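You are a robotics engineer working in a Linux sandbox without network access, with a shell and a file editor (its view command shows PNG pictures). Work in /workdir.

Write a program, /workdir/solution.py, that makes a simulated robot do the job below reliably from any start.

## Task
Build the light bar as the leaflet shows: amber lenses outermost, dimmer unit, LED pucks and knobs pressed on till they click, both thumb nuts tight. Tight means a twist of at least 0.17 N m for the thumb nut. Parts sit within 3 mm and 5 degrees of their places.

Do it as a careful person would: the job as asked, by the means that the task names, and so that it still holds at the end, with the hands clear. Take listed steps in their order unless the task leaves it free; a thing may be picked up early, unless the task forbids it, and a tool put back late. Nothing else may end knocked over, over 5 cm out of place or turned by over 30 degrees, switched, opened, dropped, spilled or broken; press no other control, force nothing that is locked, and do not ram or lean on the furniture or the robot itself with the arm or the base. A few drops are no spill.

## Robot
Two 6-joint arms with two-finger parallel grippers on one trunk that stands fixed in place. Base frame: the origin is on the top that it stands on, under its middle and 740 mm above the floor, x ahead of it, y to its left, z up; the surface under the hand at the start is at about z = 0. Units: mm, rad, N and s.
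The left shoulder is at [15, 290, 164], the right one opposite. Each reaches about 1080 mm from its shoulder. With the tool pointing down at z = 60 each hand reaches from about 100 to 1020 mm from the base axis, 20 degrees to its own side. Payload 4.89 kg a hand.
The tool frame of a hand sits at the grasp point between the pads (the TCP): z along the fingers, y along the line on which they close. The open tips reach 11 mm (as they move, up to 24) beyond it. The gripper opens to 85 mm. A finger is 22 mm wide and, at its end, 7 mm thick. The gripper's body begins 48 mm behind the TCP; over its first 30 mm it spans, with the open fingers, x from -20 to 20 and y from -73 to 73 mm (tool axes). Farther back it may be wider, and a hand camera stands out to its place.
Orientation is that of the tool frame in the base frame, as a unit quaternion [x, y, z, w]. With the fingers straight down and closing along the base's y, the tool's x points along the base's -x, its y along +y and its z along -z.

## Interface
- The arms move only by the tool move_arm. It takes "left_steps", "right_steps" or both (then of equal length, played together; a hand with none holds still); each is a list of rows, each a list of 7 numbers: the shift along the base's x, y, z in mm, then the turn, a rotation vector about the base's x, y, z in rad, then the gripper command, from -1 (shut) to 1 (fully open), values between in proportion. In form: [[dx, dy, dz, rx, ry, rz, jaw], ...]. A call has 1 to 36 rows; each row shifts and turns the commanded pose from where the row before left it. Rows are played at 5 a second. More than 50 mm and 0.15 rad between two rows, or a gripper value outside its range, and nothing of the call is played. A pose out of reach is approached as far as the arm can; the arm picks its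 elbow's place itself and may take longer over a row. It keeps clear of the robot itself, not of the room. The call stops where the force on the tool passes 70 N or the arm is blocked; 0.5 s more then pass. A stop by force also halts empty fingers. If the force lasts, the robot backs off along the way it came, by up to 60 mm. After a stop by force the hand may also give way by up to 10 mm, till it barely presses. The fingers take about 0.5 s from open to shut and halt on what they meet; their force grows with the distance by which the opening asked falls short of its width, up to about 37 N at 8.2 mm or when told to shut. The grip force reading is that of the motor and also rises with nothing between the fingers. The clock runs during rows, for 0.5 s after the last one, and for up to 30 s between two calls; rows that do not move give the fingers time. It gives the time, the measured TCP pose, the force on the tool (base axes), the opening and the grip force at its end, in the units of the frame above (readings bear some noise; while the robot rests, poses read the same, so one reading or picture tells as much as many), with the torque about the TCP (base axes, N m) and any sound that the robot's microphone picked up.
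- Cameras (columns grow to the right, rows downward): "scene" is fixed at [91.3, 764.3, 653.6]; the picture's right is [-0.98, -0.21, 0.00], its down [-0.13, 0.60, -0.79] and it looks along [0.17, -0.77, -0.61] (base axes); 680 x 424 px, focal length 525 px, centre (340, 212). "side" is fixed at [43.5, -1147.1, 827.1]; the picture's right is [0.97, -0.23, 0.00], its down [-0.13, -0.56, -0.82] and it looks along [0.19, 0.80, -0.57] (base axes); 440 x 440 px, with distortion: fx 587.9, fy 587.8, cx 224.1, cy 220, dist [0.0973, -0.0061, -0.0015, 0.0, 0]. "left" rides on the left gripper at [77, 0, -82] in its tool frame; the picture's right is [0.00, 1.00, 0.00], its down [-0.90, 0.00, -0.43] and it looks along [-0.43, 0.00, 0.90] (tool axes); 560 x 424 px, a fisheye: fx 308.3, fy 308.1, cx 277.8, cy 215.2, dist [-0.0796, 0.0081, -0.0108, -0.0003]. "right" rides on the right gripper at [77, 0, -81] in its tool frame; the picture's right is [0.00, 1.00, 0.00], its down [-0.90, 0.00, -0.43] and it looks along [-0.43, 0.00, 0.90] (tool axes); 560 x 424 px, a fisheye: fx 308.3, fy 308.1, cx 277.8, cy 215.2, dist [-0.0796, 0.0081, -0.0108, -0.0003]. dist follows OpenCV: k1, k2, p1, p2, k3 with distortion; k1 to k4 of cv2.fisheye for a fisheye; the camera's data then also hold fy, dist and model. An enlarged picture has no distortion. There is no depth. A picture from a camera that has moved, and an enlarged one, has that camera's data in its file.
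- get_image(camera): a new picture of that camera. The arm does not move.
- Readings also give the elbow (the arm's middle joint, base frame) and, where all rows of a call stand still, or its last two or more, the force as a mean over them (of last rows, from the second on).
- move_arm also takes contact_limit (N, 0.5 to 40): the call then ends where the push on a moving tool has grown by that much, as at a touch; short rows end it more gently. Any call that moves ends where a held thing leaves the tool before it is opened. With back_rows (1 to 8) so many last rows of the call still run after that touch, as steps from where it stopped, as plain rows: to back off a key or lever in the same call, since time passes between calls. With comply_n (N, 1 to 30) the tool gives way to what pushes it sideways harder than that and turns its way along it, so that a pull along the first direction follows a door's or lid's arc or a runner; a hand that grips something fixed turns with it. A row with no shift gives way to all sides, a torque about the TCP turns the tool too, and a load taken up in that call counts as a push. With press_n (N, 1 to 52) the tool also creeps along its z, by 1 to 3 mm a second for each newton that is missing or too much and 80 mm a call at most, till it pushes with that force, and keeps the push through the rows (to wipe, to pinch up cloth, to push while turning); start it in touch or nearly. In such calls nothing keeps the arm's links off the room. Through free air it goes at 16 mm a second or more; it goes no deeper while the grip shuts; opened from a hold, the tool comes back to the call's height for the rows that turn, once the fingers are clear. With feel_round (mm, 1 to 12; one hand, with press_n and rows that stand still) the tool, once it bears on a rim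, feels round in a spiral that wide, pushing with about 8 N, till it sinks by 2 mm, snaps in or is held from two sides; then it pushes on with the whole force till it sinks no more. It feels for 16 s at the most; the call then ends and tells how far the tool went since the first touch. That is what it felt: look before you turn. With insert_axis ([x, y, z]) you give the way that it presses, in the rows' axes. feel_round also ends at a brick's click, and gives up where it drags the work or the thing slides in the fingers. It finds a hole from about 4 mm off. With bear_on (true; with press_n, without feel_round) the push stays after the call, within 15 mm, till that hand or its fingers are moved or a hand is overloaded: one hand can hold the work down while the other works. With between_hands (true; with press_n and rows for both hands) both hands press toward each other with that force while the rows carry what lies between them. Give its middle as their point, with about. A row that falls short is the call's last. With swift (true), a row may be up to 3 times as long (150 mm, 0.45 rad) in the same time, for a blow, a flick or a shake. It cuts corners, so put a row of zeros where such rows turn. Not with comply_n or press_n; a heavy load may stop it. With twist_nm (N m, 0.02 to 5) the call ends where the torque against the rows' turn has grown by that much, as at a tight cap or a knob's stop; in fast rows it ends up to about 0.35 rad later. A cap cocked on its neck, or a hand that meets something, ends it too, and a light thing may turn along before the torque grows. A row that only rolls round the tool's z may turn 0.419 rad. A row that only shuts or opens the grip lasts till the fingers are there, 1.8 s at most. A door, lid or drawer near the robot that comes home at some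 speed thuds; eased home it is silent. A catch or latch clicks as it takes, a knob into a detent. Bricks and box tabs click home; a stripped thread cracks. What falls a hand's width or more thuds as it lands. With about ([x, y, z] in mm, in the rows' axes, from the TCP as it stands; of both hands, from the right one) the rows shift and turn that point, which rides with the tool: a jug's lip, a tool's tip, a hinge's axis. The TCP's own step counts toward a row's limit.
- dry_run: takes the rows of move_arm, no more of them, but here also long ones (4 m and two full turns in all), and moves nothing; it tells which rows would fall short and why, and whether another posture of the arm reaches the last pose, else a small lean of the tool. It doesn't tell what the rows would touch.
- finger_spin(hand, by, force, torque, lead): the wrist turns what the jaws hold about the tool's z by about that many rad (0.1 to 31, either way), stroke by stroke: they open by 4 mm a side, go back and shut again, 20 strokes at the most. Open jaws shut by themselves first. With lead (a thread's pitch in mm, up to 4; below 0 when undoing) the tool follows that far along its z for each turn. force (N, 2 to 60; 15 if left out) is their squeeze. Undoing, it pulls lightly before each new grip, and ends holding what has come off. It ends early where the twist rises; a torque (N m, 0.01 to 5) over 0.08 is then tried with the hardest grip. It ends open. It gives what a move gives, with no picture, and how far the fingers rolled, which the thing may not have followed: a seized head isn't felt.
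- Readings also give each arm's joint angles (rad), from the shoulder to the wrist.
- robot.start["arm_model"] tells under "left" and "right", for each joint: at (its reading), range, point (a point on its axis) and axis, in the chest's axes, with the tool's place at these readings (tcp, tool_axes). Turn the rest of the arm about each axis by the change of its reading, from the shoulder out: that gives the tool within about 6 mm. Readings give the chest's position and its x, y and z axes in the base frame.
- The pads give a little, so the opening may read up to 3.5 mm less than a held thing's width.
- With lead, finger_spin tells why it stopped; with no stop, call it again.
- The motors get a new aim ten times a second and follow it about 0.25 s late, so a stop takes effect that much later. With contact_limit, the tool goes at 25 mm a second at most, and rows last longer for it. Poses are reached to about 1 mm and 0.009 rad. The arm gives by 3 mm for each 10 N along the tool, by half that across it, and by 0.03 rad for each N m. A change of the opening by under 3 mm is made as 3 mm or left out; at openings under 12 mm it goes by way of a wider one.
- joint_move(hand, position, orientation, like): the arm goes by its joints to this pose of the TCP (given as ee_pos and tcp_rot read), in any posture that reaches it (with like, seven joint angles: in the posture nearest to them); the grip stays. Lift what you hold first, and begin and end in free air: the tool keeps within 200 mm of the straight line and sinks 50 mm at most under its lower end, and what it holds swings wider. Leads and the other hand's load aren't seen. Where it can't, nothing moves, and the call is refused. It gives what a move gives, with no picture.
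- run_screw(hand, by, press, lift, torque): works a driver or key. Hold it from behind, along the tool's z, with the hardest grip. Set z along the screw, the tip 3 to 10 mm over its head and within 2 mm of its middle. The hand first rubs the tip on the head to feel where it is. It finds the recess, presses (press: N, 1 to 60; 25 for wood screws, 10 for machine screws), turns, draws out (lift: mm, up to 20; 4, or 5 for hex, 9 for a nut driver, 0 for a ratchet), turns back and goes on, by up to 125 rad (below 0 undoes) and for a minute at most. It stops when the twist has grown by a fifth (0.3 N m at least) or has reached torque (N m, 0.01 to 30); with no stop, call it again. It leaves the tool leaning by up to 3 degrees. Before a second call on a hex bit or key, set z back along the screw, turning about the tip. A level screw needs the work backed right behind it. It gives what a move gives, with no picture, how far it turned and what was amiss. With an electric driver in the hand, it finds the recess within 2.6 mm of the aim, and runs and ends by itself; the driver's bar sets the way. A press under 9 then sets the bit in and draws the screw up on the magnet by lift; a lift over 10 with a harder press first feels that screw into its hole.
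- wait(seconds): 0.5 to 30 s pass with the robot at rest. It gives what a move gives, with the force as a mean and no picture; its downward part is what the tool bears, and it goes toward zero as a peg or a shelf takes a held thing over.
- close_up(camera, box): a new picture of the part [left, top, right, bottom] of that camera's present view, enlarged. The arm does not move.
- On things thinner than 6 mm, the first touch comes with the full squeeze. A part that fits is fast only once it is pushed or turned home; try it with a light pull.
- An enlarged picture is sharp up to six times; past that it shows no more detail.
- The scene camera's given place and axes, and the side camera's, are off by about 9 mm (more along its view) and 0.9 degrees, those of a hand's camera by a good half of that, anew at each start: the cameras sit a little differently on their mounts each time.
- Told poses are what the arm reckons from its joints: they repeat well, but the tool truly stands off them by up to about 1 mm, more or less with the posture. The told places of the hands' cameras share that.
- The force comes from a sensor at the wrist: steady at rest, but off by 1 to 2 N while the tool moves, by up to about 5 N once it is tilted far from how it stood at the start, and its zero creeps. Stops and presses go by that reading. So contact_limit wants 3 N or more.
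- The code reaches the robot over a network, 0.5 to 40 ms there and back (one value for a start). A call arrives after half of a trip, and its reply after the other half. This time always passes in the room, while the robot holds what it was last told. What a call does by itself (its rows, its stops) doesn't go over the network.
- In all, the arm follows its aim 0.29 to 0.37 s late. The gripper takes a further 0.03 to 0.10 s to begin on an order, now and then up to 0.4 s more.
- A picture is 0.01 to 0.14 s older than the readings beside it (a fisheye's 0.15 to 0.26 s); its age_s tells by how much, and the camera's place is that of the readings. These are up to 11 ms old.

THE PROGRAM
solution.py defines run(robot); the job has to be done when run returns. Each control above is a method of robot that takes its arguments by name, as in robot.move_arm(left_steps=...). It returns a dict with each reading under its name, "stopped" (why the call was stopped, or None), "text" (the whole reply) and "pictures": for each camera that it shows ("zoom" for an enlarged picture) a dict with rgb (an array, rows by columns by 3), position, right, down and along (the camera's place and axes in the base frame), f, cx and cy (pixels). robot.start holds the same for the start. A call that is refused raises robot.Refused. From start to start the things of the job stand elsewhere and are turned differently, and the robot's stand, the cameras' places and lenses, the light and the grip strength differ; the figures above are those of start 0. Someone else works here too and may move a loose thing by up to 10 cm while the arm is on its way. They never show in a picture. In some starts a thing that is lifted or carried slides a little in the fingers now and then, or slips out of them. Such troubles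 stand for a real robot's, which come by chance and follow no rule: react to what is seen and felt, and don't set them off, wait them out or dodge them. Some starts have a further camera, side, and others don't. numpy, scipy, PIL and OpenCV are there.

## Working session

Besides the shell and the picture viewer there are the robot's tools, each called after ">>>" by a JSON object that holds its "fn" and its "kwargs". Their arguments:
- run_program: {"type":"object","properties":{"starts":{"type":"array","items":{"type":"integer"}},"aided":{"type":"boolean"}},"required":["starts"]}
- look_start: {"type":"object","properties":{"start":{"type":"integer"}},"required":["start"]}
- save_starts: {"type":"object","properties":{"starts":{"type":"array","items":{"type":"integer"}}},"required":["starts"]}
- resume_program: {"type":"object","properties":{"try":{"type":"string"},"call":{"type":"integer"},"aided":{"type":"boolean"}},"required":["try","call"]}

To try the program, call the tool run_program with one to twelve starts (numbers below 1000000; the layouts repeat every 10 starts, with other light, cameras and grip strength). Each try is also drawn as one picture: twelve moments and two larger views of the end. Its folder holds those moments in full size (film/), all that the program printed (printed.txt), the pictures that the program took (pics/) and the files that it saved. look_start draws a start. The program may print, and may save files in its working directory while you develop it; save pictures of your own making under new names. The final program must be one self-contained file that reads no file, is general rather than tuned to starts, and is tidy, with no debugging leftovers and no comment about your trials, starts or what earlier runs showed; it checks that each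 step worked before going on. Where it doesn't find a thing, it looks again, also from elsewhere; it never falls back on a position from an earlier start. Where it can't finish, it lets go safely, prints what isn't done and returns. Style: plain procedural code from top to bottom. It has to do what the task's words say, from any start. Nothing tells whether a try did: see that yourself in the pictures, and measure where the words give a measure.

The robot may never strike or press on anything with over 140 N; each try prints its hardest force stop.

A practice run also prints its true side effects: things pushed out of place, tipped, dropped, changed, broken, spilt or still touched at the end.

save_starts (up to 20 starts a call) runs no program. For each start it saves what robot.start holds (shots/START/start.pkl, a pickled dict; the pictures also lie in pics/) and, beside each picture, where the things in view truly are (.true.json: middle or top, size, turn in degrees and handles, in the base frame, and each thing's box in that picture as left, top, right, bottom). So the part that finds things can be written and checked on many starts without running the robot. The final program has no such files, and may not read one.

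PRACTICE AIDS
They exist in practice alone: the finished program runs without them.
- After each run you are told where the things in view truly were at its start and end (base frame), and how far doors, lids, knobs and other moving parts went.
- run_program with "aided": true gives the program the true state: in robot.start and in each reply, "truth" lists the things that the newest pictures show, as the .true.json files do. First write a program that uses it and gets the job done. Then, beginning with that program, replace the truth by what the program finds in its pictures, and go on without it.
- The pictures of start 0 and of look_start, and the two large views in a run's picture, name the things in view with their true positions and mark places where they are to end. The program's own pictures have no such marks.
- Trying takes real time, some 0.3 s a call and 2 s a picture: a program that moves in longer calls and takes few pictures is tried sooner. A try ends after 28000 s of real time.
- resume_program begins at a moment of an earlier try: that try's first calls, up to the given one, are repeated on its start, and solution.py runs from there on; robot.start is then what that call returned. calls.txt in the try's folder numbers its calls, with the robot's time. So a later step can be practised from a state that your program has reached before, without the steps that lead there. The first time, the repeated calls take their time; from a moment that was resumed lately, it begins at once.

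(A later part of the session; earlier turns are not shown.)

```bash
cd /workdir && python3 summ.py 18 | cut -c1-900
```

```text
== runs/018_start30 ['The light bar is built.', 'END calls 1867 dry 829 views 206 real 3604 bar 25']
  dimmer unit@0.0        #50 L30 ~thud DROP[272,206,133] dim[0.33 -1.0 0.5] h=-6.7 LOWERFAIL SURVEY L0 RETRY(h=-5.1) bar1.00 held[v22 0.90 x-0.2 z0.5 r-0.1] h=1.2 bar0.94 insp[v23 0.88 -0.1 -0.1 -0.4] ~snap
  LED puck@-104.0        #256 L0 DROP[328,289,103] SURVEY L0 bar0.98 held[v43 1.00 x0.2 z0.3 r-0.1] h=1.7 bar0.93 insp[v44 1.00 -0.4 0.0 -0.6] ~snap
  reflector cup@-56.0    #356 L0 DROP[383,294,129] ref[0.26 -0.2 0.3] h=-5.4 LOWERFAIL SURVEY SEEK True reflector cup[370, 324, 24, 66, 89] L-30 seen(t90) PICKFAIL R-30 seen(t90) h=-5.4 LOWERFAIL held[v61 0.96 x0.1 z0.8 r0.1] SETDOWN[409, 75, 0, -105, 0] L0 RETRY(h=-6.1) bar0.92 held[v64 0.94 x-0.0 z0.4 r-0.1] h=-0.1 bar0.85 insp[v65 0.90 -0.5 -0.4 -0.3]
  amber lens@104.0       #639 R7 GONE PICKFAIL SURVEY R7 bar0.85 ref[0.92 -0.0 -0.0] held[v77 0.94 x-0.4 z0.2 r-0.1] h=0.3 bar0.81 insp[v78 0.99 0.6 -0.0 -0.7]
  amber lens@-104.0      #708 R0 bar0.82 ref[0.93 0.0 -0.0] held[v81 0.86 x-0.0 z0.1 r-0.1] DROP[213,-136,81] h=-1.1 bar0.82 insp[v82 0.96 0.5 0.0 -0.8]
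  opal lens@-56.0        #791 R7 bar0.77 ref[0.91 -0.3 -0.2] held[v89 0.93 x-0.6 z1.5 r0.0]! DROP[218,-87,94] h=9.5 LOWERFAIL SURVEY {#823 stopped in row 3 (right hand): the held thing left the tool; the commanded pose is now the} SEEK True opal lens[217, -88, 52, 0, 0] R0 RETRY(h=-6.3) bar0.79 ref[0.92 -0.1 0.0] held[v98 0.90 x-0.1 z-0.2 r0.1] h=0.4 bar0.78 insp[v99 0.99 0.1 0.4 -0.3]
  spacer sleeve@141.0    #917 R30 DROP[308,-349,148] spa[0.07 0.1 0.6] h=-5.0 LOWERFAIL SURVEY R7 RETRY(h=-6.1) bar0.92 peg[0.67 0.2 0.1] held[v107 0.76 x-0.6 z0.2 r0.2] h=0.2 bar0.76 insp[v108 0.89 0.4 -0.2 0.5]
  cover@0.0              #1062 R0 bar0.83 DROP[226,-32,95] h=-6.3 LOWERFAIL SURVEY SEEK True cover[224, -31, 25, 82, 1] R0 RETRY(h=-6.5) bar0.80 held[v124 0.82 x-0.3 z-0.2 r-0.0] h=1.0 bar0.71 insp[v125 0.86 -0.1 0.0 0.4]
  thumb nut@141.0        #1137 R0 ~thud {#1148 stopped in row 18 (right hand): the held thing left the tool; the commanded pose is now th} thu[0.13 -0.1 -0.3] h=-6.0 LOWERFAIL SURVEY R0 RETRY(h=-5.5) ~thud DROP[379,-114,124] thu[0.12 0.3 -0.5] h=-5.5 LOWERFAIL SURVEY L0 seen(t179) PICKFAIL L60 seen(t178) h=-5.9 LOWERFAIL held[v138 0.80 x0.1 z0.4 r-1.0] SETDOWN[371, 6, 12, 44, 90] L0 seen(t90) h=-6.3 LOWERFAIL held[v140 0.85 x0.9 z-1.0 r-1.4] SETDOWN[371, -6, 12, -44, 90] L0 seen(t90) h=-6.1 LOWERFAIL held[v142 0.81 x0.4 z0.1 r-0.4] SETDOWN[358, -6, 12, -135, 90] L-30 seen(t91) h=-5.0 LOWERFAIL held[v144 0.97 x0.2 z0.8 r0.8] SETDOWN[380, 0, 0, -153, 0] L0 RETRY(h=-6.1) bar0.81 peg[0.64 -0.2 0.9] held[v147 0.99 x0.2 z-1.3 r-0.2] h=5.9 r17.6 r15.7 r7.6 r0.0 bar0.81 insp[v148 0.90 -0.4 0.1 -0.6]
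  knob@15.0              #1392 R0 ~thud DROP[227,8,121] kno[0.31 -0.3 0.4] h=-6.7 LOWERFAIL SURVEY SEEK True knob[315, 19, 9, -133, 88] L15 GONE PICKFAIL SURVEY SEEK True knob[315, 19, 8, -133, 88] L15 seen(t82) PICKFAIL L60 seen(t86) PICKFAIL L15 GONE PICKFAIL SURVEY SEEK False R0 RETRY(h=-6.3) bar0.83 peg[0.86 -0.0 -0.2] held[v181 0.92 x-0.3 z0.5 r0.4] h=1.3 bar0.78 insp[v182 0.93 -0.4 0.1 0.4] ~snap
  knob@-15.0             #1619 SURVEY SEEK True knob[315, 19, 8, -133, 87] L15 seen(t92) h=-5.1 LOWERFAIL held[v189 0.96 x-1.8 z0.8 r2.5]! SETDOWN[370, -5, 9, 135, 89] L0 seen(t89) h=-6.0 LOWERFAIL held[v191 0.92 x-0.4 z-0.7 r-0.3] SETDOWN[359, -5, 9, 45, 90] L-30 GONE PICKFAIL SURVEY L0 seen(t176) PICKFAIL L-30 seen(t180) h=-6.6 LOWERFAIL held[v199 0.87 x-1.8 z3.3 r-7.2]! SETDOWN[363, -7, 9, -105, 90] L-30 seen(t91) h=-6.6 LOWERFAIL held[v201 1.00 x0.1 z0.3 r1.0] SETDOWN[379, -0, 0, -85, 0] L0 bar0.87 peg[0.83 -0.2 -0.4] held[v204 0.94 x-0.5 z-0.1 r0.1] h=0.9 bar0.89 insp[v205 0.91 0.0 0.1 -0.2] ~snap
== runs/018_start31 ['Not done: LED puck, LED puck, reflector cup, reflector cup, reflector cup, reflector cup, amber lens, amber lens, opal lens, opal lens, spacer sleeve, spacer sleeve, cover, thumb nut, thumb nut, knob, knob', 'END calls 1077 dry 432 views 125 real 1363 bar 8']
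  LED puck@-56.0         #146 L7 bar0.98 DROP[193,57,84] h=-4.8 LOWERFAIL SURVEY SEEK True LED puck[202, 175, 52, -0, 3] L0 seen(t153) PICKFAIL L22 seen(t160) PICKFAIL L30/3,0 seen(t161) PICKFAIL L0/0,-6 seen(t151) PICKFAIL L0 seen(t163) PICKFAIL L7 RETRY(h=-6.3) bar0.97 held[v43 0.91 x0.3 z-0.1 r0.2] RETRY(h=14.0) bar0.97 held[v45 0.94 x-0.2 z-0.1 r-0.0] RETRY(h=14.2) bar0.96 held[v47 0.91 x0.2 z-0.0 r0.5] RETRY(h=14.3) bar0.94 held[v49 0.96 x-0.1 z0.4 r-0.5] RETRY(h=13.6) bar0.95 held[v51 0.88 x-0.1 z-0.4 r0.0] RETRY(h=14.1) bar0.95 held[v53 0.94 x0.1 z0.4 r0.1] h=14.0 LOWERFAIL held[v54 0.94 x-0.5 z-0.1 r-0.1] SETDOWN[380, -75, 0, 29, 0] R0 RETRY(h=-6.4) bar0.90 held[v57 0.95 x-0.7 z-0.1 r-0.3] RETRY(h=13.7) bar0.87 held[v59 0.97 x0.4 z-0.2 r0.1] RETRY(h=13.5) bar0.87 held[v61 0.99 x-0.3 z0.0 r-0.1] RETRY(h=13.6) bar0.87 held[v63 0.97 x0.3 z-0.4 r0.1] RETRY(h=14.0) bar0.87 held[v65 0.
== runs/018_start32 ['Not done: amber lens, amber lens, opal lens, opal lens, spacer sleeve, spacer sleeve, cover, thumb nut, thumb nut, knob, knob', 'END calls 1465 dry 371 views 240 real 3945 bar 14']
  LED puck@-104.0        #223 L22 bar0.88 DROP[188,-182,125] h=-5.4 LOWERFAIL SURVEY R0 RETRY(h=-5.3) bar0.90 held[v39 1.00 x0.5 z-0.9 r0.2] h=1.3 bar0.87 insp[v40 1.00 0.4 -0.1 -0.6] ~snap
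  reflector cup@56.0     #340 L0 bar0.91 DROP[190,-25,79] h=-5.9 LOWERFAIL SURVEY SEEK True reflector cup[189, -25, 24, -0, 0] R0 RETRY(h=-6.5) bar0.98 held[v54 0.91 x0.2 z-0.0 r-0.1] h=-0.1 bar0.81 insp[v55 0.91 -0.5 -0.3 0.1]
  amber lens@104.0       #569 R0 bar0.82 ref[0.96 -0.0 0.0] DROP[192,22,123] h=-6.7 LOWERFAIL SURVEY SEEK False R7 RETRY(h=-6.0) bar0.70 ref[0.42 -0.1 0.3] held[v78 0.86 x0.1 z0.4 r0.7] RETRY(h=19.7) bar0.69 ref[0.40 0.0 0.1] held[v80 0.82 x-0.1 z-0.3 r1.2] RETRY(h=19.7) bar0.67 ref[0.32 -0.1 0.2] held[v82 0.84 x-0.1 z-0.1 r2.5]! RETRY(h=19.9) bar0.72 ref[0.47 0.0 0.1] held[v84 0.86 x-0.4 z0.3 r1.6] RETRY(h=19.9) bar0.76 ref[0.63 -0.1 0.0] held[v86 0.88 x0.0 z-0.2 r1.4] RETRY(h=20.1) bar0.78 ref[0.61 -0.1 -0.0] held[v88 0.85 x-0.0 z-0.4 r1.3] h=20.1 LOWERFAIL held[v89 0.90 x-0.1 z-0.2 r0.5] SETDOWN[304, 14, 0, -165, 0] SURVEY SEEK True amber lens[185, -139, 54, -0, 1] R0 GONE PICKFAIL SURVEY SEEK False L0 RETRY(h=-5.8) bar0.69 ref[0.50 -0.2 -0.0] held[v109 0.87 x0.6 z-0.2 r-0.1] RETRY(h=20.2) bar0.68 ref[0.51 -0.5 -0.1] held[v111 0.85 x-0.2 z-0.2 r-0.1] RETRY(h=20.1) bar0.66 ref[0.53 -0.
== runs/018_start33 ['The light bar is built.', 'END calls 1226 dry 434 views 156 real 3120 bar 25']
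  dimmer unit@0.0        #50 L37 bar0.87 held[v17 0.64 x2.4 z-2.7 r0.1]! h=3.2 bar0.90 insp[v18 0.79 0.2 -0.7 0.3] ~snap {#141 stopped in row 3 (left hand): the held thing left the tool; the commanded pose is now the }
  LED puck@-104.0        #269 L7 DROP[247,-129,124] LED[0.08 0.1 -0.1] h=-5.4 LOWERFAIL SURVEY R0 RETRY(h=-6.0) bar0.91 held[v38 0.95 x0.0 z0.0 r0.0] h=1.4 bar0.87 insp[v39 1.00 0.5 -0.2 -0.8] ~snap
  reflector cup@104.0    #335 L0 GONE PICKFAIL SURVEY L0 bar0.89 held[v47 0.87 x-0.2 z0.5 r0.2] h=-0.4 bar0.82 insp[v48 0.87 -0.1 -0.0 -0.1]
  reflector cup@-104.0   #426 L7 ~thud DROP[350,153,129] ref[0.16 -0.2 0.2] h=-5.8 LOWERFAIL SURVEY L0 RETRY(h=-5.5) bar0.96 held[v64 0.91 x-0.4 z0.3 r-0.1] h=-0.0 bar0.68 insp[v65 0.84 -0.2 0.8 -0.2]
  amber lens@104.0       #486 R15 DROP[258,61,126] amb[0.15 0.1 0.2] h=-6.4 LOWERFAIL SURVEY R7 RETRY(h=-6.2) bar0.77 ref[0.94 0.1 -0.0] held[v73 0.93 x0.0 z0.7 r-0.0] h=-0.1 bar0.71 insp[v74 0.96 0.8 -0.0 -0.8]
  opal lens@56.0         #594 R22 DROP[288,-54,128] opa[0.20 0.8 -0.8] h=-6.1 LOWERFAIL SURVEY R0 RETRY(h=-5.9) bar0.89 ref[0.93 -0.2 0.0] held[v86 0.86 x-0.1 z-0.0 r-0.2] h=0.3 bar0.79 insp[v87 0.98 0.2 0.2 -0.5]
  spacer sleeve@141.0    #713 R7 bar0.76 peg[0.67 0.3 0.0] held[v94 0.81 x0.1 z0.4 r0.1] DROP[261,71,126] h=52.9 LOWERFAIL SURVEY SEEK True spacer sleeve[261, 70, 24, -180, 0] L0 RETRY(h=-6.4) bar0.72 peg[0.67 -0.2 -0.1] held[v107 0.96 x-0.5 z0.0 r0.1] h=1.2 bar0.72 insp[v108 0.97 0.3 -0.0 1.2]
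  thumb nut@141.0        #898 R0 DROP[395,-129,122] thu[0.20 0.2 -1.2] h=-5.9 LOWERFAIL SURVEY R0 RETRY(h=-5.4) bar0.87 peg[0.71 0.1 0.2] held[v124 1.00 x0.2 z-0.3 r-0.3] h=6.5 r18.9 r15.7 r3.5 r0.0 bar0.86 insp[v125 0.91 -0.2 -0.0 0.3]
  thumb nut@-141.0       #950 R0 seen(t179) PICKFAIL R60 seen(t179) h=-6.4 LOWERFAIL held[v128 0.75 x1.3 z1.1 r-1.3] SETDOWN[342, 205, 16, 150, 90] R-30 seen(t91) h=-6.2 LOWERFAIL held[v130 0.79 x-1.6 z2.4 r0.3]! SETDOWN[380, -0, 0, -60, 0] L0 bar0.81 peg[0.71 0.5 -0.7] held[v133 0.99 x-0.4 z-0.3 r-0.0] h=6.6 r9.1 r7.2 r7.3 r7.3 r6.6 r0.3 bar0.84 insp[v134 0.94 -0.3 0.1 0.2]
  knob@15.0              #1095 R0 bar0.82 peg[0.81 0.1 -0.1] held[v137 0.92 x0.3 z0.4 r0.2] RETRY(h=7.5) bar0.82 peg[0.79 0.1 0.0] held[v139 0.92 x-0.2 z0.2 r0.1] RETRY(h=7.3) bar0.85 peg[0.79 0.0 0.0] held[v141 0.94 x-0.3 z-0.4 r0.1] RETRY(h=7.3) bar0.84 peg[0.81 0.0 -0.0] held[v143 0.94 x0.2 z0.3 r-0.0] h=1.4 bar0.77 insp[v144 0.95 -0.5 -0.1 -0.0] ~snap
  knob@-15.0             #1159 R0 ~thud DROP[372,-264,121] kno[0.23 -0.6 0.5] h=-5.9 LOWERFAIL SURVEY R0 RETRY(h=-6.7) bar0.88 peg[0.83 0.1 -0.4] held[v152 0.98 x0.1 z0.4 r0.5] RETRY(h=8.0) bar0.91 peg[0.83 0.0 -0.0] held[v154 0.96 x0.2 z-0.3 r0.1] h=2.3 bar0.88 insp[v155 0.96 -0.2 0.0 -0.1] ~snap
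== runs/018_start34 ['Not done: dimmer unit, LED puck, LED puck, LED puck, LED puck, reflector cup, reflector cup, reflector cup, reflector cup, amber lens, amber lens, opal lens, opal lens, spacer sleeve, spacer sleeve, cover, thumb nut, thumb nut, knob, knob', 'END calls 984 dry 425 views 148 real 5787 bar 3']
  dimmer unit@0.0        #50 L30 DROP[306,146,132] dim[0.44 0.8 0.3] h=-5.9 LOWERFAIL SURVEY L0 GONE PICKFAIL SURVEY SEEK False SURVEY SEEK True dimmer unit[225, -148, 39, 179, 80] R45 GONE PICKFAIL SURVEY SEEK False SURVEY SEEK False SURVEY SEEK False SURVEY SEEK True dimmer unit[225, -148, 41, -179, 80] R45 GONE PICKFAIL SURVEY SEEK False SURVEY SEEK False SURVEY SEEK False SURVEY SEEK False INSTALL FALSE
== runs/018_start35 ['Not done: LED puck, LED puck, reflector cup, reflector cup, reflector cup, reflector cup, amber lens, amber lens, opal lens, opal lens, spacer sleeve, spacer sleeve, cover, thumb nut, thumb nut, knob, knob', 'END calls 683 dry 333 views 77 real 2103 bar 8']
  dimmer unit@0.0        #50 L7 bar1.00 held[v17 0.51 x1.2 z-0.3 r2.8]! h=-5.6 LOWERFAIL held[v18 0.48 x0.3 z-0.4 r0.1]! SETDOWN[350, 60, 0, 45, 0] L0 RETRY(h=-6.3) bar1.00 held[v21 0.91 x0.1 z0.1 r0.2] h=1.1 bar0.94 insp[v22 0.92 -0.3 0.4 -0.7] ~snap {#118 stopped in row 3 (left hand): the held thing left the tool; the commanded pose is now the }
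  LED puck@-56.0         #204 L7 bar0.93 DROP[272,-40,90] h=-5.6 LOWERFAIL SURVEY SEEK True LED puck[270, 77, 64, -0, 179] L53 seen(t167) PICKFAIL L-30 GONE PICKFAIL SURVEY SEEK True LED puck[271, 77, 63, -0, 179] L53 seen(t164) PICKFAIL L-30 GONE PICKFAIL SURVEY SEEK True LED puck[271, 77, 64, -0, 179] L53 seen(t13) PICKFAIL L0/0,-6 GONE PICKFAIL SURVEY SEEK True LED puck[271, 77, 52, 0, 0] L0 seen(t156) PICKFAIL L30 PICKFAIL L0 GONE PICKFAIL SURVEY SEEK True LED puck[270, 77, 64, -0, 178] L53 seen(t164) PICKFAIL L-30 GONE PICKFAIL INSTALL FALSE
== runs/018_start36 ['Not done: LED puck, LED puck, reflector cup, reflector cup, reflector cup, reflector cup, amber lens, amber lens, opal lens, opal lens, spacer sleeve, spacer sleeve, cover, thumb nut, thumb nut, knob, knob', 'END calls 1106 dry 179 views 179 real 1572 bar 8']
  LED puck@-56.0         #190 L0 bar0.99 held[v29 0.97 x0.2 z-0.1 r0.4] ~snap DROP[237,-148,61] h=9.1 LOWERFAIL SURVEY {#210 stopped in row 3 (left hand): the held thing left the tool; the commanded pose is now the } SEEK True LED puck[235, -52, 64, -0, 167] R37 seen(t180) PICKFAIL L0 RETRY(h=-6.4) bar0.97 held[v41 0.92 x0.5 z-0.2 r0.5] RETRY(h=12.9) bar0.96 held[v43 0.93 x-0.2 z-0.2 r0.0] RETRY(h=12.8) bar0.96 held[v45 0.90 x-0.2 z-0.2 r0.1] RETRY(h=13.1) bar0.97 held[v47 0.92 x-0.2 z0.1 r-0.2] RETRY(h=13.0) bar0.96 held[v49 0.92 x0.2 z0.2 r0.0] RETRY(h=13.0) bar0.97 held[v51 0.92 x-0.2 z-0.1 r0.0] h=13.0 LOWERFAIL held[v52 0.95 x0.1 z-0.1 r0.0] SETDOWN[320, -119, 0, 149, 0] R0 RETRY(h=-6.0) bar0.94 held[v55 0.89 x0.5 z-0.4 r-0.0] RETRY(h=12.5) bar0.93 held[v57 0.89 x0.2 z-0.0 r0.1] RETRY(h=12.4) bar0.95 held[v59 0.84 x-0.0 z-0.2 r0.1] RETRY(h=12.7) bar0.96 held[v61 0.83 x0.1 z-0.2 r0.2
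== runs/018_start37 ['Not done: LED puck, LED puck, LED puck, LED puck, reflector cup, reflector cup, reflector cup, reflector cup, amber lens, amber lens, opal lens, opal lens, spacer sleeve, spacer sleeve, cover, thumb nut, thumb nut, knob, knob', 'END calls 1108 dry 230 views 171 real 1540 bar 6']
  dimmer unit@0.0        #50 L37 bar0.89 held[v17 0.73 x0.5 z-0.8 r-0.9]! h=3.1 bar0.94 insp[v18 0.89 0.1 -0.0 -0.7] ~snap
  LED puck@104.0         #142 L7 bar0.96 DROP[254,115,80] h=-4.8 LOWERFAIL SURVEY SEEK True LED puck[255, 74, 65, 0, 175] L45 seen(t177) PICKFAIL L15 RETRY(h=-4.7) bar0.98 held[v33 0.95 x-0.1 z0.1 r0.1] RETRY(h=14.4) bar0.98 held[v35 0.87 x-0.2 z0.3 r0.1] RETRY(h=13.7) bar0.98 held[v37 0.95 x0.0 z-0.4 r0.1] RETRY(h=14.2) bar0.98 held[v39 0.95 x-0.1 z0.3 r0.1] RETRY(h=13.9) bar0.99 held[v41 0.95 x0.1 z-0.1 r-0.1] RETRY(h=14.1) bar0.98 held[v43 0.95 x0.0 z-0.2 r0.3] h=14.1 LOWERFAIL held[v44 1.00 x0.2 z0.2 r-0.3] SETDOWN[350, -0, 0, -0, 0] L0 RETRY(h=-6.4) bar0.85 held[v47 0.93 x0.1 z-1.0 r0.2] ~snap RETRY(h=13.4) bar0.86 held[v49 0.96 x-0.2 z0.0 r0.0] RETRY(h=13.1) bar0.87 held[v51 0.99 x-0.3 z0.2 r-0.1] RETRY(h=12.8) bar0.87 held[v53 0.96 x0.2 z0.1 r0.0] RETRY(h=12.7) bar0.88 held[v55 0.96 x-0.0 z-0.4 r-0.0] RETRY(h=12.9) bar0.86 held[v57 0.97 x-0.0 z0.3 r-0.1] h=12.8 LOWERFAIL held[v58 
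== runs/018_start38 ['Not done: LED puck, LED puck, LED puck, LED puck, reflector cup, reflector cup, reflector cup, reflector cup, amber lens, amber lens, opal lens, opal lens, spacer sleeve, spacer sleeve, cover, thumb nut, thumb nut, knob, knob', 'END calls 447 dry 157 views 70 real 2102 bar 6']
  LED puck@104.0         #96 L15 bar0.78 held[v21 0.96 x-0.1 z-0.3 r0.1] DROP[138,22,64] h=9.1 LOWERFAIL SURVEY {#118 stopped in row 4 (left hand): the held thing left the tool; the commanded pose is now the } SEEK True LED puck[159, -36, 64, 91, 154] R-30/0,6 GONE PICKFAIL SURVEY SEEK True LED puck[156, -24, 38, 135, 154] R7 seen(t158) PICKFAIL R7/3,0 seen(t180) PICKFAIL R60 seen(t155) PICKFAIL NOPLAN PICKFAIL SURVEY SEEK True LED puck[159, -36, 64, 94, 154] R-30/0,6 GONE PICKFAIL SURVEY SEEK True LED puck[156, -23, 37, 132, 153] R7 seen(t173) PICKFAIL R60 seen(t156) PICKFAIL NOPLAN PICKFAIL SURVEY SEEK True LED puck[159, -36, 65, -0, 174] R-30 GONE PICKFAIL SURVEY SEEK True LED puck[156, -23, 38, 132, 154] R7 seen(t166) PICKFAIL INSTALL FALSE
== runs/018_start39 ['Not done: amber lens, opal lens, opal lens, spacer sleeve, spacer sleeve, cover, thumb nut, thumb nut, knob, knob', 'END calls 840 dry 341 views 102 real 2163 bar 15']
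  dimmer unit@0.0        #50 L30 DROP[318,189,133] dim[0.42 0.6 -0.2] h=-5.7 LOWERFAIL SURVEY L0 seen(t17) PICKFAIL L0 seen(t17) h=-4.6 LOWERFAIL held[v22 0.93 x-0.0 z0.3 r0.1] SETDOWN[379, -165, 0, 105, 0] R0 RETRY(h=-6.2) bar1.00 held[v25 0.91 x-0.2 z0.4 r-0.1] h=1.0 bar0.95 insp[v26 0.94 0.1 -0.1 -0.7] ~snap
  LED puck@-56.0         #334 L15 DROP[216,281,124] SURVEY L15 bar0.95 held[v42 0.99 x-0.5 z-0.1 r-0.1] h=1.7 bar0.92 insp[v43 0.98 -0.2 -0.1 -0.5] ~snap
  reflector cup@104.0    #466 L0 bar0.89 DROP[236,123,84] h=-6.3 LOWERFAIL SURVEY SEEK True reflector cup[235, 124, 23, 0, 0] L0 RETRY(h=-5.8) bar0.88 held[v62 0.95 x0.3 z-0.1 r0.0] h=0.2 bar0.86 insp[v63 0.95 -0.2 -0.1 -0.2]
  reflector cup@-104.0   #661 L0 bar0.88 held[v74 0.94 x-0.0 z0.5 r-0.1] h=-0.3 bar0.62 insp[v75 0.87 -0.7 0.5 -0.3]
  amber lens@-104.0      #720 R0 bar0.75 ref[0.94 0.0 0.1] held[v82 0.87 x-0.4 z0.4 r-0.1] DROP[217,-83,78] RETRY(h=-4.3) bar0.49NONE FINDBAR bar0.48NONE FINDBAR bar0.49NONE FINDBAR h=-4.3 LOWERFAIL held[v89 0.94 x3.0 z-3.6 r0.1]! SETDOWN[364, 48, 0, 79, 0] h=-4.3 LOWERFAIL held[v90 0.90 x0.4 z-0.6 r0.1] SETDOWN[364, 48, 0, 79, 0] h=-4.3 LOWERFAIL held[v91 0.90 x-0.3 z0.3 r-0.1] SETDOWN[364, 48, 0, 79, 0] h=-4.3 LOWERFAIL held[v92 0.92 x0.0 z-0.2 r-0.5] SETDOWN[364, 48, 0, 79, 0] h=-4.3 LOWERFAIL held[v93 0.90 x-0.4 z0.1 r-0.0] SETDOWN[364, 48, 0, 79, 0] h=-4.3 LOWERFAIL held[v94 0.92 x0.2 z0.0 r-0.0] SETDOWN[364, 48, 0, 79, 0] h=-4.3 LOWERFAIL held[v95 0.92 x0.0 z-0.4 r-0.0] SETDOWN[364, 48, 0, 79, 0] h=-4.3 LOWERFAIL held[v96 0.93 x-0.1 z0.0 r-0.2] SETDOWN[364, 48, 0, 79, 0] h=-4.3 LOWERFAIL held[v97 0.92 x-0.1 z0.3 r-0.4] SETDOWN[364, 48, 0, 79, 0] h=-4.3 LOWERFAIL held[v98 0.92 x-0.1
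```

```bash
cd /workdir && grep -n "ident\|look_at_part\|< seek" runs/018_start34/log.txt | head -24 | cut -c1-200; echo; sed -n '/DROP\[192,22/,/< seek/p' runs/018_start32/log.txt | grep "ident" | cut -c1-200; echo;  sed -n '/DROP\[227,8/,$p' runs/018_start30/log.txt | grep "ident.*\[\|fit.*knob\|look_at_part" | head -30| cut -c1-200
```

```text
33:    > look_at_part  left dimmer unit[202.8, 406.75, 4.4, 92.61, 0.0] #103 real208
36:      ident v15 dimmer unit [0.86/128 t0 [201.8 406.6   4.3]] [0.68/53 t90 [202.5 413.    2.6]]
37:    < look_at_part dimmer unit[201.82, 406.64, 4.45, 92.68, 0.09] 
50:    > look_at_part  left dimmer unit[306.56, 189.45, 0.0, 91.15, 0.0] #128 real348
55:      ident v20 dimmer unit 
56:    < look_at_part None 
60:      ident v25 dimmer unit 
61:      ident v26 dimmer unit 
62:      ident v27 dimmer unit 
63:      ident v28 dimmer unit 
64:      ident v28 dimmer unit 
65:      ident v28 dimmer unit 
66:      ident v29 dimmer unit 
67:      ident v29 dimmer unit 
68:      ident v29 dimmer unit 
69:      ident v30 dimmer unit 
70:      ident v30 dimmer unit 
71:      ident v30 dimmer unit 
72:      ident v31 dimmer unit 
73:      ident v31 dimmer unit 
74:      ident v31 dimmer unit 
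75:      ident v32 dimmer unit 
76:      ident v32 dimmer unit [0.67/54 t82 [222.7 150.5  22.6]]
77:      ident v32 dimmer unit 

      ident v70 amber lens 
      ident v70 amber lens 
      ident v70 amber lens 
      ident v71 amber lens 
      ident v71 amber lens 
      ident v71 amber lens 
      ident v72 amber lens 
      ident v72 amber lens 
      ident v72 amber lens 
      ident v73 amber lens 
      ident v73 amber lens [0.71/9 t133 [ 189.6 -189.2   20.8]]
      ident v73 amber lens 
      ident v74 amber lens 
      ident v74 amber lens 
      ident v74 amber lens [0.64/27 t18 [191.3  23.8  55.1]]
      ident v75 amber lens 
      ident v75 amber lens 
      ident v75 amber lens 

      ident v158 knob [0.74/46 t88 [309.9  13.7   2.9]] [0.69/23 t88 [310.5  13.3   0.9]]
    > look_at_part  left knob[315.02, 19.09, 9.0, -133.56, 88.22] #1448 real3105
      fit v159 knob 1 sup 0.58/59 [-2.77 -0.7  -0.33] [-1.39  4.54  0.  ] res 0.59
      fit v159 knob 1 sup 0.39/59 [-3.66 -0.73 -0.17] [-10.3    1.56  -0.  ] res 0.37
    < look_at_part None 
      ident v164 knob [0.74/46 t88 [310.1  13.7   3. ]] [0.66/19 t88 [310.8  13.3   0.8]]
    > look_at_part  left knob[315.28, 19.15, 8.99, -133.5, 88.06] #1495 real3152
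      fit v165 knob 1 sup 0.56/59 [-3.03 -0.94 -0.25] [-1.1   3.64  0.  ] res 0.59
      fit v165 knob 1 sup 0.37/59 [-5.34 -1.11  0.23] [-6.12 -1.22  0.  ] res 0.90
      ident v165 knob [0.61/13 t82 [309.9  14.7   3.7]] [0.61/13 t92 [309.7  13.8   3. ]]
    < look_at_part knob[305.07, 9.09, 12.67, 49.15, 82.34] 
    > look_at_part  left knob[305.07, 9.09, 12.67, 49.15, 82.34] #1510 real3167
      fit v166 knob 1 sup 0.59/76 [ 5.19  0.38 -3.92] [3.05 6.93 0.  ] res 1.07
      fit v166 knob 1 sup 0.38/76 [ 0.48 -0.04 -2.54] [ 0.07 -0.17 -0.  ] res 0.71
      ident v166 knob [0.67/32 t86 [310.6  12.9   1. ]] [0.70/24 t92 [312.   14.3   3.6]]
    < look_at_part knob[315.85, 18.25, 8.97, -134.32, 85.52] 
    > look_at_part  left knob[315.85, 18.25, 8.97, -134.32, 85.52] #1538 real3188
      fit v167 knob 1 sup 0.57/61 [-2.87 -0.38 -0.7 ] [-2.18  7.12 -0.  ] res 0.48
      fit v167 knob 1 sup 0.34/59 [-11.08  -3.07   0.3 ] [-8.11  9.33 -0.  ] res 0.61
    < look_at_part None 
      ident v172 knob [0.65/25 t89 [309.8  13.9   3.3]] [0.63/15 t92 [309.8  13.4   1.5]]
    > look_at_part  right knob[355.65, -407.17, 4.4, 90.0, 0.0] #1593 real3327
      fit v179 knob 1 sup 0.81/73 [ 0.13  0.09 -0.4 ] [ 0.21 -0.03  0.  ] res 0.24
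      fit v179 knob 1 sup 0.26/73 [ 0.87 -0.65 -0.25] [-0.   -0.09  0.  ] res 0.77
      ident v179 knob [0.86/54 t0 [ 356.4 -407.4    3.9]]
    < look_at_part knob[356.33, -407.43, 4.43, 90.0, 0.21] 
      fit v181 knob 1 sup 0.92/53 [-0.3   0.45  0.49] [-0.15  0.37 -0.  ] res 0.32
    fit v182 knob 1 sup 0.93/74 [-0.41  0.13  0.4 ] [ 0.29 -0.34 -0.  ] res 0.25
      ident v187 knob [0.73/44 t88 [310.2  13.6   2.7]] [0.70/25 t90 [310.5  13.2   0.4]]
    > look_at_part  left knob[315.41, 19.0, 8.99, -133.6, 87.98] #1664 real3399
```

```bash
cd /workdir && ls && cat build.sh && wc -l p*.py && cat p1_shapes.py
```

```text
__pycache__
build.sh
cal0.pkl
dev.py
explib.py
main.py
meas.py
mont.py
old
p1_shapes.py
p2_vision.py
p3_motion.py
p4_task.py
pics
plot.py
runs
shots
show.py
solution.py
start0
summ.py
t1.py
t10.py
t11.py
t12.py
t13.py
t14.py
t15.py
t16.py
t17.py
t2.py
t3.py
t4.py
t5.py
t6.py
t7.py
t8.py
t9.py
tlib.py
trace.txt
v
x1.py
x2.py
x3.py
#!/bin/bash
# usage: build.sh [final|verbose|quiet] [extra file]
cd /workdir
cat p1_shapes.py p2_vision.py p3_motion.py p4_task.py > main.py
if [ "$1" = final ]; then cp main.py solution.py; else
{ cat main.py; [ -n "$2" ] && cat $2; echo; echo "_VERBOSE = $([ "$1" = verbose ] && echo True || echo False)"; echo "_TRACE = '$(cat trace.txt | tr '\n' ' ')'"; cat dev.py; } > solution.py; fi
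python3 -m py_compile solution.py && wc -l main.py
  297 p1_shapes.py
  261 p2_vision.py
  389 p3_motion.py
  419 p4_task.py
   13 plot.py
 1379 total
"""Builds the light bar.

Things are found and measured by fitting their edges in the hand cameras'
pictures. Each step is checked by touch, sound and sight before the next one.
Lengths are in mm, angles in rad, poses are 4 x 4 matrices.
"""
from types import SimpleNamespace as Record

import cv2
import numpy as np
from numpy.linalg import inv, norm
from scipy.optimize import least_squares
from scipy.spatial.transform import Rotation

HANDS = ("left", "right")
DEGREE = np.pi / 180
CARRY_HEIGHT = 95.0
OPEN = 85.0
TRAY_FLOOR = 4.4
TRAY_RIM = 13.0
NUT_TORQUE = 0.25
UP = np.array([0.0, 0.0, 1.0])
YAWS = np.arange(0, 360, 15) * DEGREE


# ---------------------------------------------------------------- frames

def frame(place=(0, 0, 0), turn=(0, 0, 0)):
    pose = np.eye(4)
    pose[:3, :3] = cv2.Rodrigues(np.array(turn, float))[0]
    pose[:3, 3] = place
    return pose


def apply(pose, points):
    return np.asarray(points) @ pose[:3, :3].T + pose[:3, 3]


def raised(pose, by):
    return frame((0, 0, by)) @ pose


def turn_of(pose):
    return Rotation.from_matrix(pose[:3, :3]).as_rotvec()


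def yaw_of(pose):
    return np.arctan2(-pose[0, 1], pose[1, 1])


def tilt_of(pose):
    return np.arccos(np.clip(pose[2, 2], -1, 1))


def wrapped(angle, period=2 * np.pi):
    return (angle + period / 2) % period - period / 2


def change_between(start, end):
    """The shift and the turn, in base axes, that lead from one pose to another."""
    return np.r_[end[:3, 3] - start[:3, 3], turn_of(end @ inv(start))]


def upright(place, yaw=0.0):
    return frame(place, (0, 0, yaw))


def heading(yaw):
    return np.array([np.cos(yaw), np.sin(yaw), 0.0])


def pointing_down(place, yaw, lean=0.0):
    """A tool pose that leans about the line on which the fingers close."""
    return upright(place, yaw) @ frame(turn=(0, np.pi + lean, 0))


# ---------------------------------------------------------------- shapes
# An edge row holds a point, the outward direction, the direction in which the edge runs,
# whether it gets lighter or darker outward (0 for either), and the side from which it
# shows: the least and the most cosine between outward and the way to the camera.

ANY, NEAR, FAR, GRAZING = (-1, 1), (0, 1), (-1, 0), (-0.065, 0.065)
LIGHTER, DARKER = 1, -1
# A tint is the least and the most red and blue, as shares of green.
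RED = ((1.8, 0.0), (99.0, 2.5))
AMBER = ((1.12, 0.0), (2.5, 0.8))
BRASS = ((0.9, 0.0), (1.7, 0.72))
GREY = ((0.72, 0.66), (1.25, 1.45))
BLUE = ((0.0, 1.4), (0.7, 99.0))


def circle(radius, z, x=0.0, side=ANY, shade=0):
    count = int(16 + 2 * radius)
    angles = (np.arange(count) + 0.5) * 2 * np.pi / count
    return [(x + radius * c, radius * s, z, c, s, 0, -s, c, 0, shade, *side)
            for c, s in zip(np.cos(angles), np.sin(angles))]


def rectangle(a, b, z, side=ANY, shade=0):
    rows = []
    for sign in (1, -1):
        rows += [(x, sign * b, z, 0, sign, 0, 1, 0, 0, shade, *side)
                 for x in np.linspace(2 - a, a - 2, int(12 + a / 3))]
        rows += [(sign * a, y, z, sign, 0, 0, 0, 1, 0, shade, *side)
                 for y in np.linspace(2 - b, b - 2, int(12 + b / 3))]
    return rows


def line(x, y, bottom, top, angle, side=ANY):
    return [(x, y, z, *heading(angle), 0, 0, 1, 0, *side) for z in np.arange(bottom + 2, top - 1, 3)]


def wall(radius, bottom, top, x=0.0):
    """Lines all round a cylinder, of which a view shows the two that form its outline."""
    return [row for angle in np.arange(0, 360, 7.5) * DEGREE
            for row in line(x + radius * np.cos(angle), radius * np.sin(angle), bottom, top, angle, GRAZING)]


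def block(a, b, bottom, top, x=0.0, y=0.0):
    """A solid box of half sizes a and b; with b <= 0, a cylinder of radius a and bore -b."""
    return frame((x, y, (bottom + top) / 2)), (a, b, (top - bottom) / 2)


def shape(edges, solids, face, tips=0.0, tint=GREY, is_round=True, hollow=None):
    """face: height of the top face; tips: how far down the fingertips go to take it."""
    edges = np.array(edges, float)
    return Record(edges=edges, solids=solids, face=face, tips=tips, tint=tint, is_round=is_round,
                  body=hollow or solids, radius=norm(edges[:, :2], axis=1).max())


PLATE = 24.0
STUD_TOP = 79.0
SHAFT_TOP = 80.0
RINGS = (104.0, 56.0, -56.0, -104.0)
STUDS = (141.0, -141.0)
SHAFTS = (15.0, -15.0)


def heat_sink():
    rows = rectangle(155.6, 29.75, PLATE, ANY, DARKER)
    rows += rectangle(28.5, 21.5, PLATE, NEAR, LIGHTER) + rectangle(28.5, 21.5, PLATE + 5, FAR, LIGHTER)
    rows += rectangle(25.5, 18.5, PLATE, FAR, DARKER) + rectangle(25.5, 18.5, PLATE + 4, NEAR, DARKER)
    for x in RINGS:
        rows += circle(15.9, PLATE, x, NEAR, LIGHTER) + circle(15.9, PLATE + 3, x, FAR, LIGHTER)
    studs = [block(3, 0, PLATE, STUD_TOP, x) for x in STUDS]
    return shape(rows, [block(156, 30, 0, PLATE)] + studs, PLATE, is_round=False)


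def dimmer_unit():
    rows = rectangle(25, 18, 38) + rectangle(25, 18, 0.4)
    for x, y in ((25, 18), (25, -18), (-25, 18), (-25, -18)):
        rows += line(x, y, 0, 38, np.arctan2(y, x))
    for x in SHAFTS:
        rows += circle(2.1, 56, x) + wall(3, 38, 55, x)
    shafts = [block(3, 0, 38, 56, x) for x in SHAFTS]
    return shape(rows, [block(25, 18, 0, 38)] + shafts, 38, 14, is_round=False)


def reflector_cup():
    rows = circle(20, 34.5) + circle(17, 33.5, side=NEAR) + circle(20, 0) + circle(17, 1, side=NEAR)
    rows += wall(20, 0, 34.5) + circle(8, 13.4) + circle(16.2, 28, side=FAR)
    return shape(rows, [block(20, 0, 0, 34.5)], 34.5, 10,
                 hollow=[block(20, -17, 0, 34.5), block(20, -8, 12, 13.4)])


def lens(tint):
    rows = circle(19, 13.4) + circle(19, 6) + wall(19, 6, 13.4) + circle(16.5, 1)
    return shape(rows, [block(19, 0, 6, 13.4), block(16.5, 0, 0, 6), block(11, 0, 13.4, 17.5)], 13.4, 7, tint)


def spacer_sleeve():
    rows = wall(7, 0, 43)
    for z in (0, 43):
        rows += circle(7, z) + circle(3.53, z, shade=LIGHTER)
    return shape(rows, [block(7, 0, 0, 43)], 43, 24)


def cover():
    rows = rectangle(154, 28, 46)
    for places, radius in ((RINGS, 15.6), (SHAFTS, 4.6), (STUDS, 3.6)):
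        for x in places:
            rows += circle(radius, 46, x)
    return shape(rows, [block(154, 28, 0, 46)], 46, 18, is_round=False)


def thumb_nut():
    rows = circle(12, 13) + circle(12.1, 4.3) + wall(12, 4.3, 13) + circle(7, 0)
    rows += circle(3.35, 13, shade=LIGHTER) + circle(3.35, 0, shade=LIGHTER)
    return shape(rows, [block(12, 0, 4.3, 13), block(7, 0, 0, 4.3)], 13, 3, BRASS)


SHAPES = {
    "heat sink": heat_sink(),
    "peg": shape(circle(2.1, 0) + circle(3.05, -1), [block(3, 0, -9, 0)], 0),
    "dimmer unit": dimmer_unit(),
    "LED puck": shape(circle(13, 10.5) + circle(13, 0.8) + wall(13, 0, 10.5) + circle(6, 12.6),
                      [block(13, 0, 0, 10.5), block(7, 0, 10.5, 12.6)], 10.5, 3),
    "reflector cup": reflector_cup(),
    "amber lens": lens(AMBER),
    "opal lens": lens(GREY),
    "spacer sleeve": spacer_sleeve(),
    "cover": cover(),
    "thumb nut": thumb_nut(),
    "knob": shape(circle(9, 14.1) + circle(8, 15, side=NEAR) + circle(9, 0.15) + wall(9, 0, 14)
                  + circle(3.2, 0, shade=LIGHTER), [block(9, 0, 0, 15)], 14.5, 3, RED),
}
POST = [block(55, 0, 0, 100), block(105, 40, 0, 135)]


def thing(kind, pose):
    return Record(kind=kind, pose=pose)


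def shifted(things, shift):
    return [thing(one.kind, shift @ one.pose) for one in things]


def without(things, one):
    return [other for other in things if other is not one]


def solids_of(things):
    return [(one.pose @ pose, size) for one in things for pose, size in SHAPES[one.kind].solids]


def middle_of(one):
    """The middle of a thing's main solid."""
    return solids_of([one])[0][0][:3, 3]


def extent(one, direction):
    """How far a thing reaches in a direction, from the origin."""
    reaches = []
    for pose, (a, b, half_height) in solids_of([one]):
        x, y, z = np.abs(direction @ pose[:3, :3])
        sideways = a * x + b * y if b else a * np.hypot(x, y)
        reaches.append(direction @ pose[:3, 3] + sideways + half_height * z)
    return max(reaches)


def width_of(one, direction):
    return extent(one, direction) + extent(one, -direction)


def base_of(one):
    """The point under a thing's middle, level with its lowest point."""
    return np.array([*middle_of(one)[:2], -extent(one, -UP)])


def stands(one):
    return tilt_of(one.pose) < 8 * DEGREE


def tip_reach(width):
    """How far the fingertips reach beyond the TCP at an opening."""
    return 24 - 13 * ((width - 14) / 71) ** 2


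def gripper_solids(tool, width):
    """The wrist, the gripper's body, the camera and, as the last six, the fingers."""
    tip = tip_reach(width)
    parts = [block(45, 45, -290, -160), block(38, 38, -160, -78), block(20, 73, -80, -48),
             block(17, 22, -120, -84, x=81), block(14, 30, -122, -82, x=-42)]
    for sign in (1, -1):
        parts += [block(11, 3.5, tip - 38, tip, y=sign * (width / 2 + 3.5)),
                  block(11, 6.5, tip - 38, tip - 7, y=sign * (width / 2 + 6.5)),
                  block(18, 15, -50, tip - 38, y=sign * (width / 2 + 15))]
    return [(tool @ pose, size) for pose, size in parts]


def fingertip_height(tool, width):
    return apply(tool, [(x, 0, tip_reach(width)) for x in (-11, 11)])[:, 2].min()


def points_on(solids):
    """Points spread through box solids, their corners among them."""
    points = []
    for pose, size in solids:
        axes = [np.linspace(-half, half, min(2 + int(half / 3.5), 10)) for half in size]
        points.append(apply(pose, np.stack(np.meshgrid(*axes), -1).reshape(-1, 3)))
    return np.vstack(points)


def gap(points, solids):
    """The distance from each point to the nearest solid, below zero inside one."""
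    nearest = np.full(len(points), 1000.0)
    for pose, (a, b, half_height) in solids:
        x, y, z = np.abs(pose[:3, :3].T @ (points - pose[:3, 3]).T)
        if b > 0:
            sideways = np.maximum(x - a, y - b)
        else:
            radius = np.sqrt(x * x + y * y)
            sideways = np.maximum(radius - a, -b - radius) if b else radius - a
        nearest = np.minimum(nearest, np.maximum(sideways, z - half_height))
    return nearest
```

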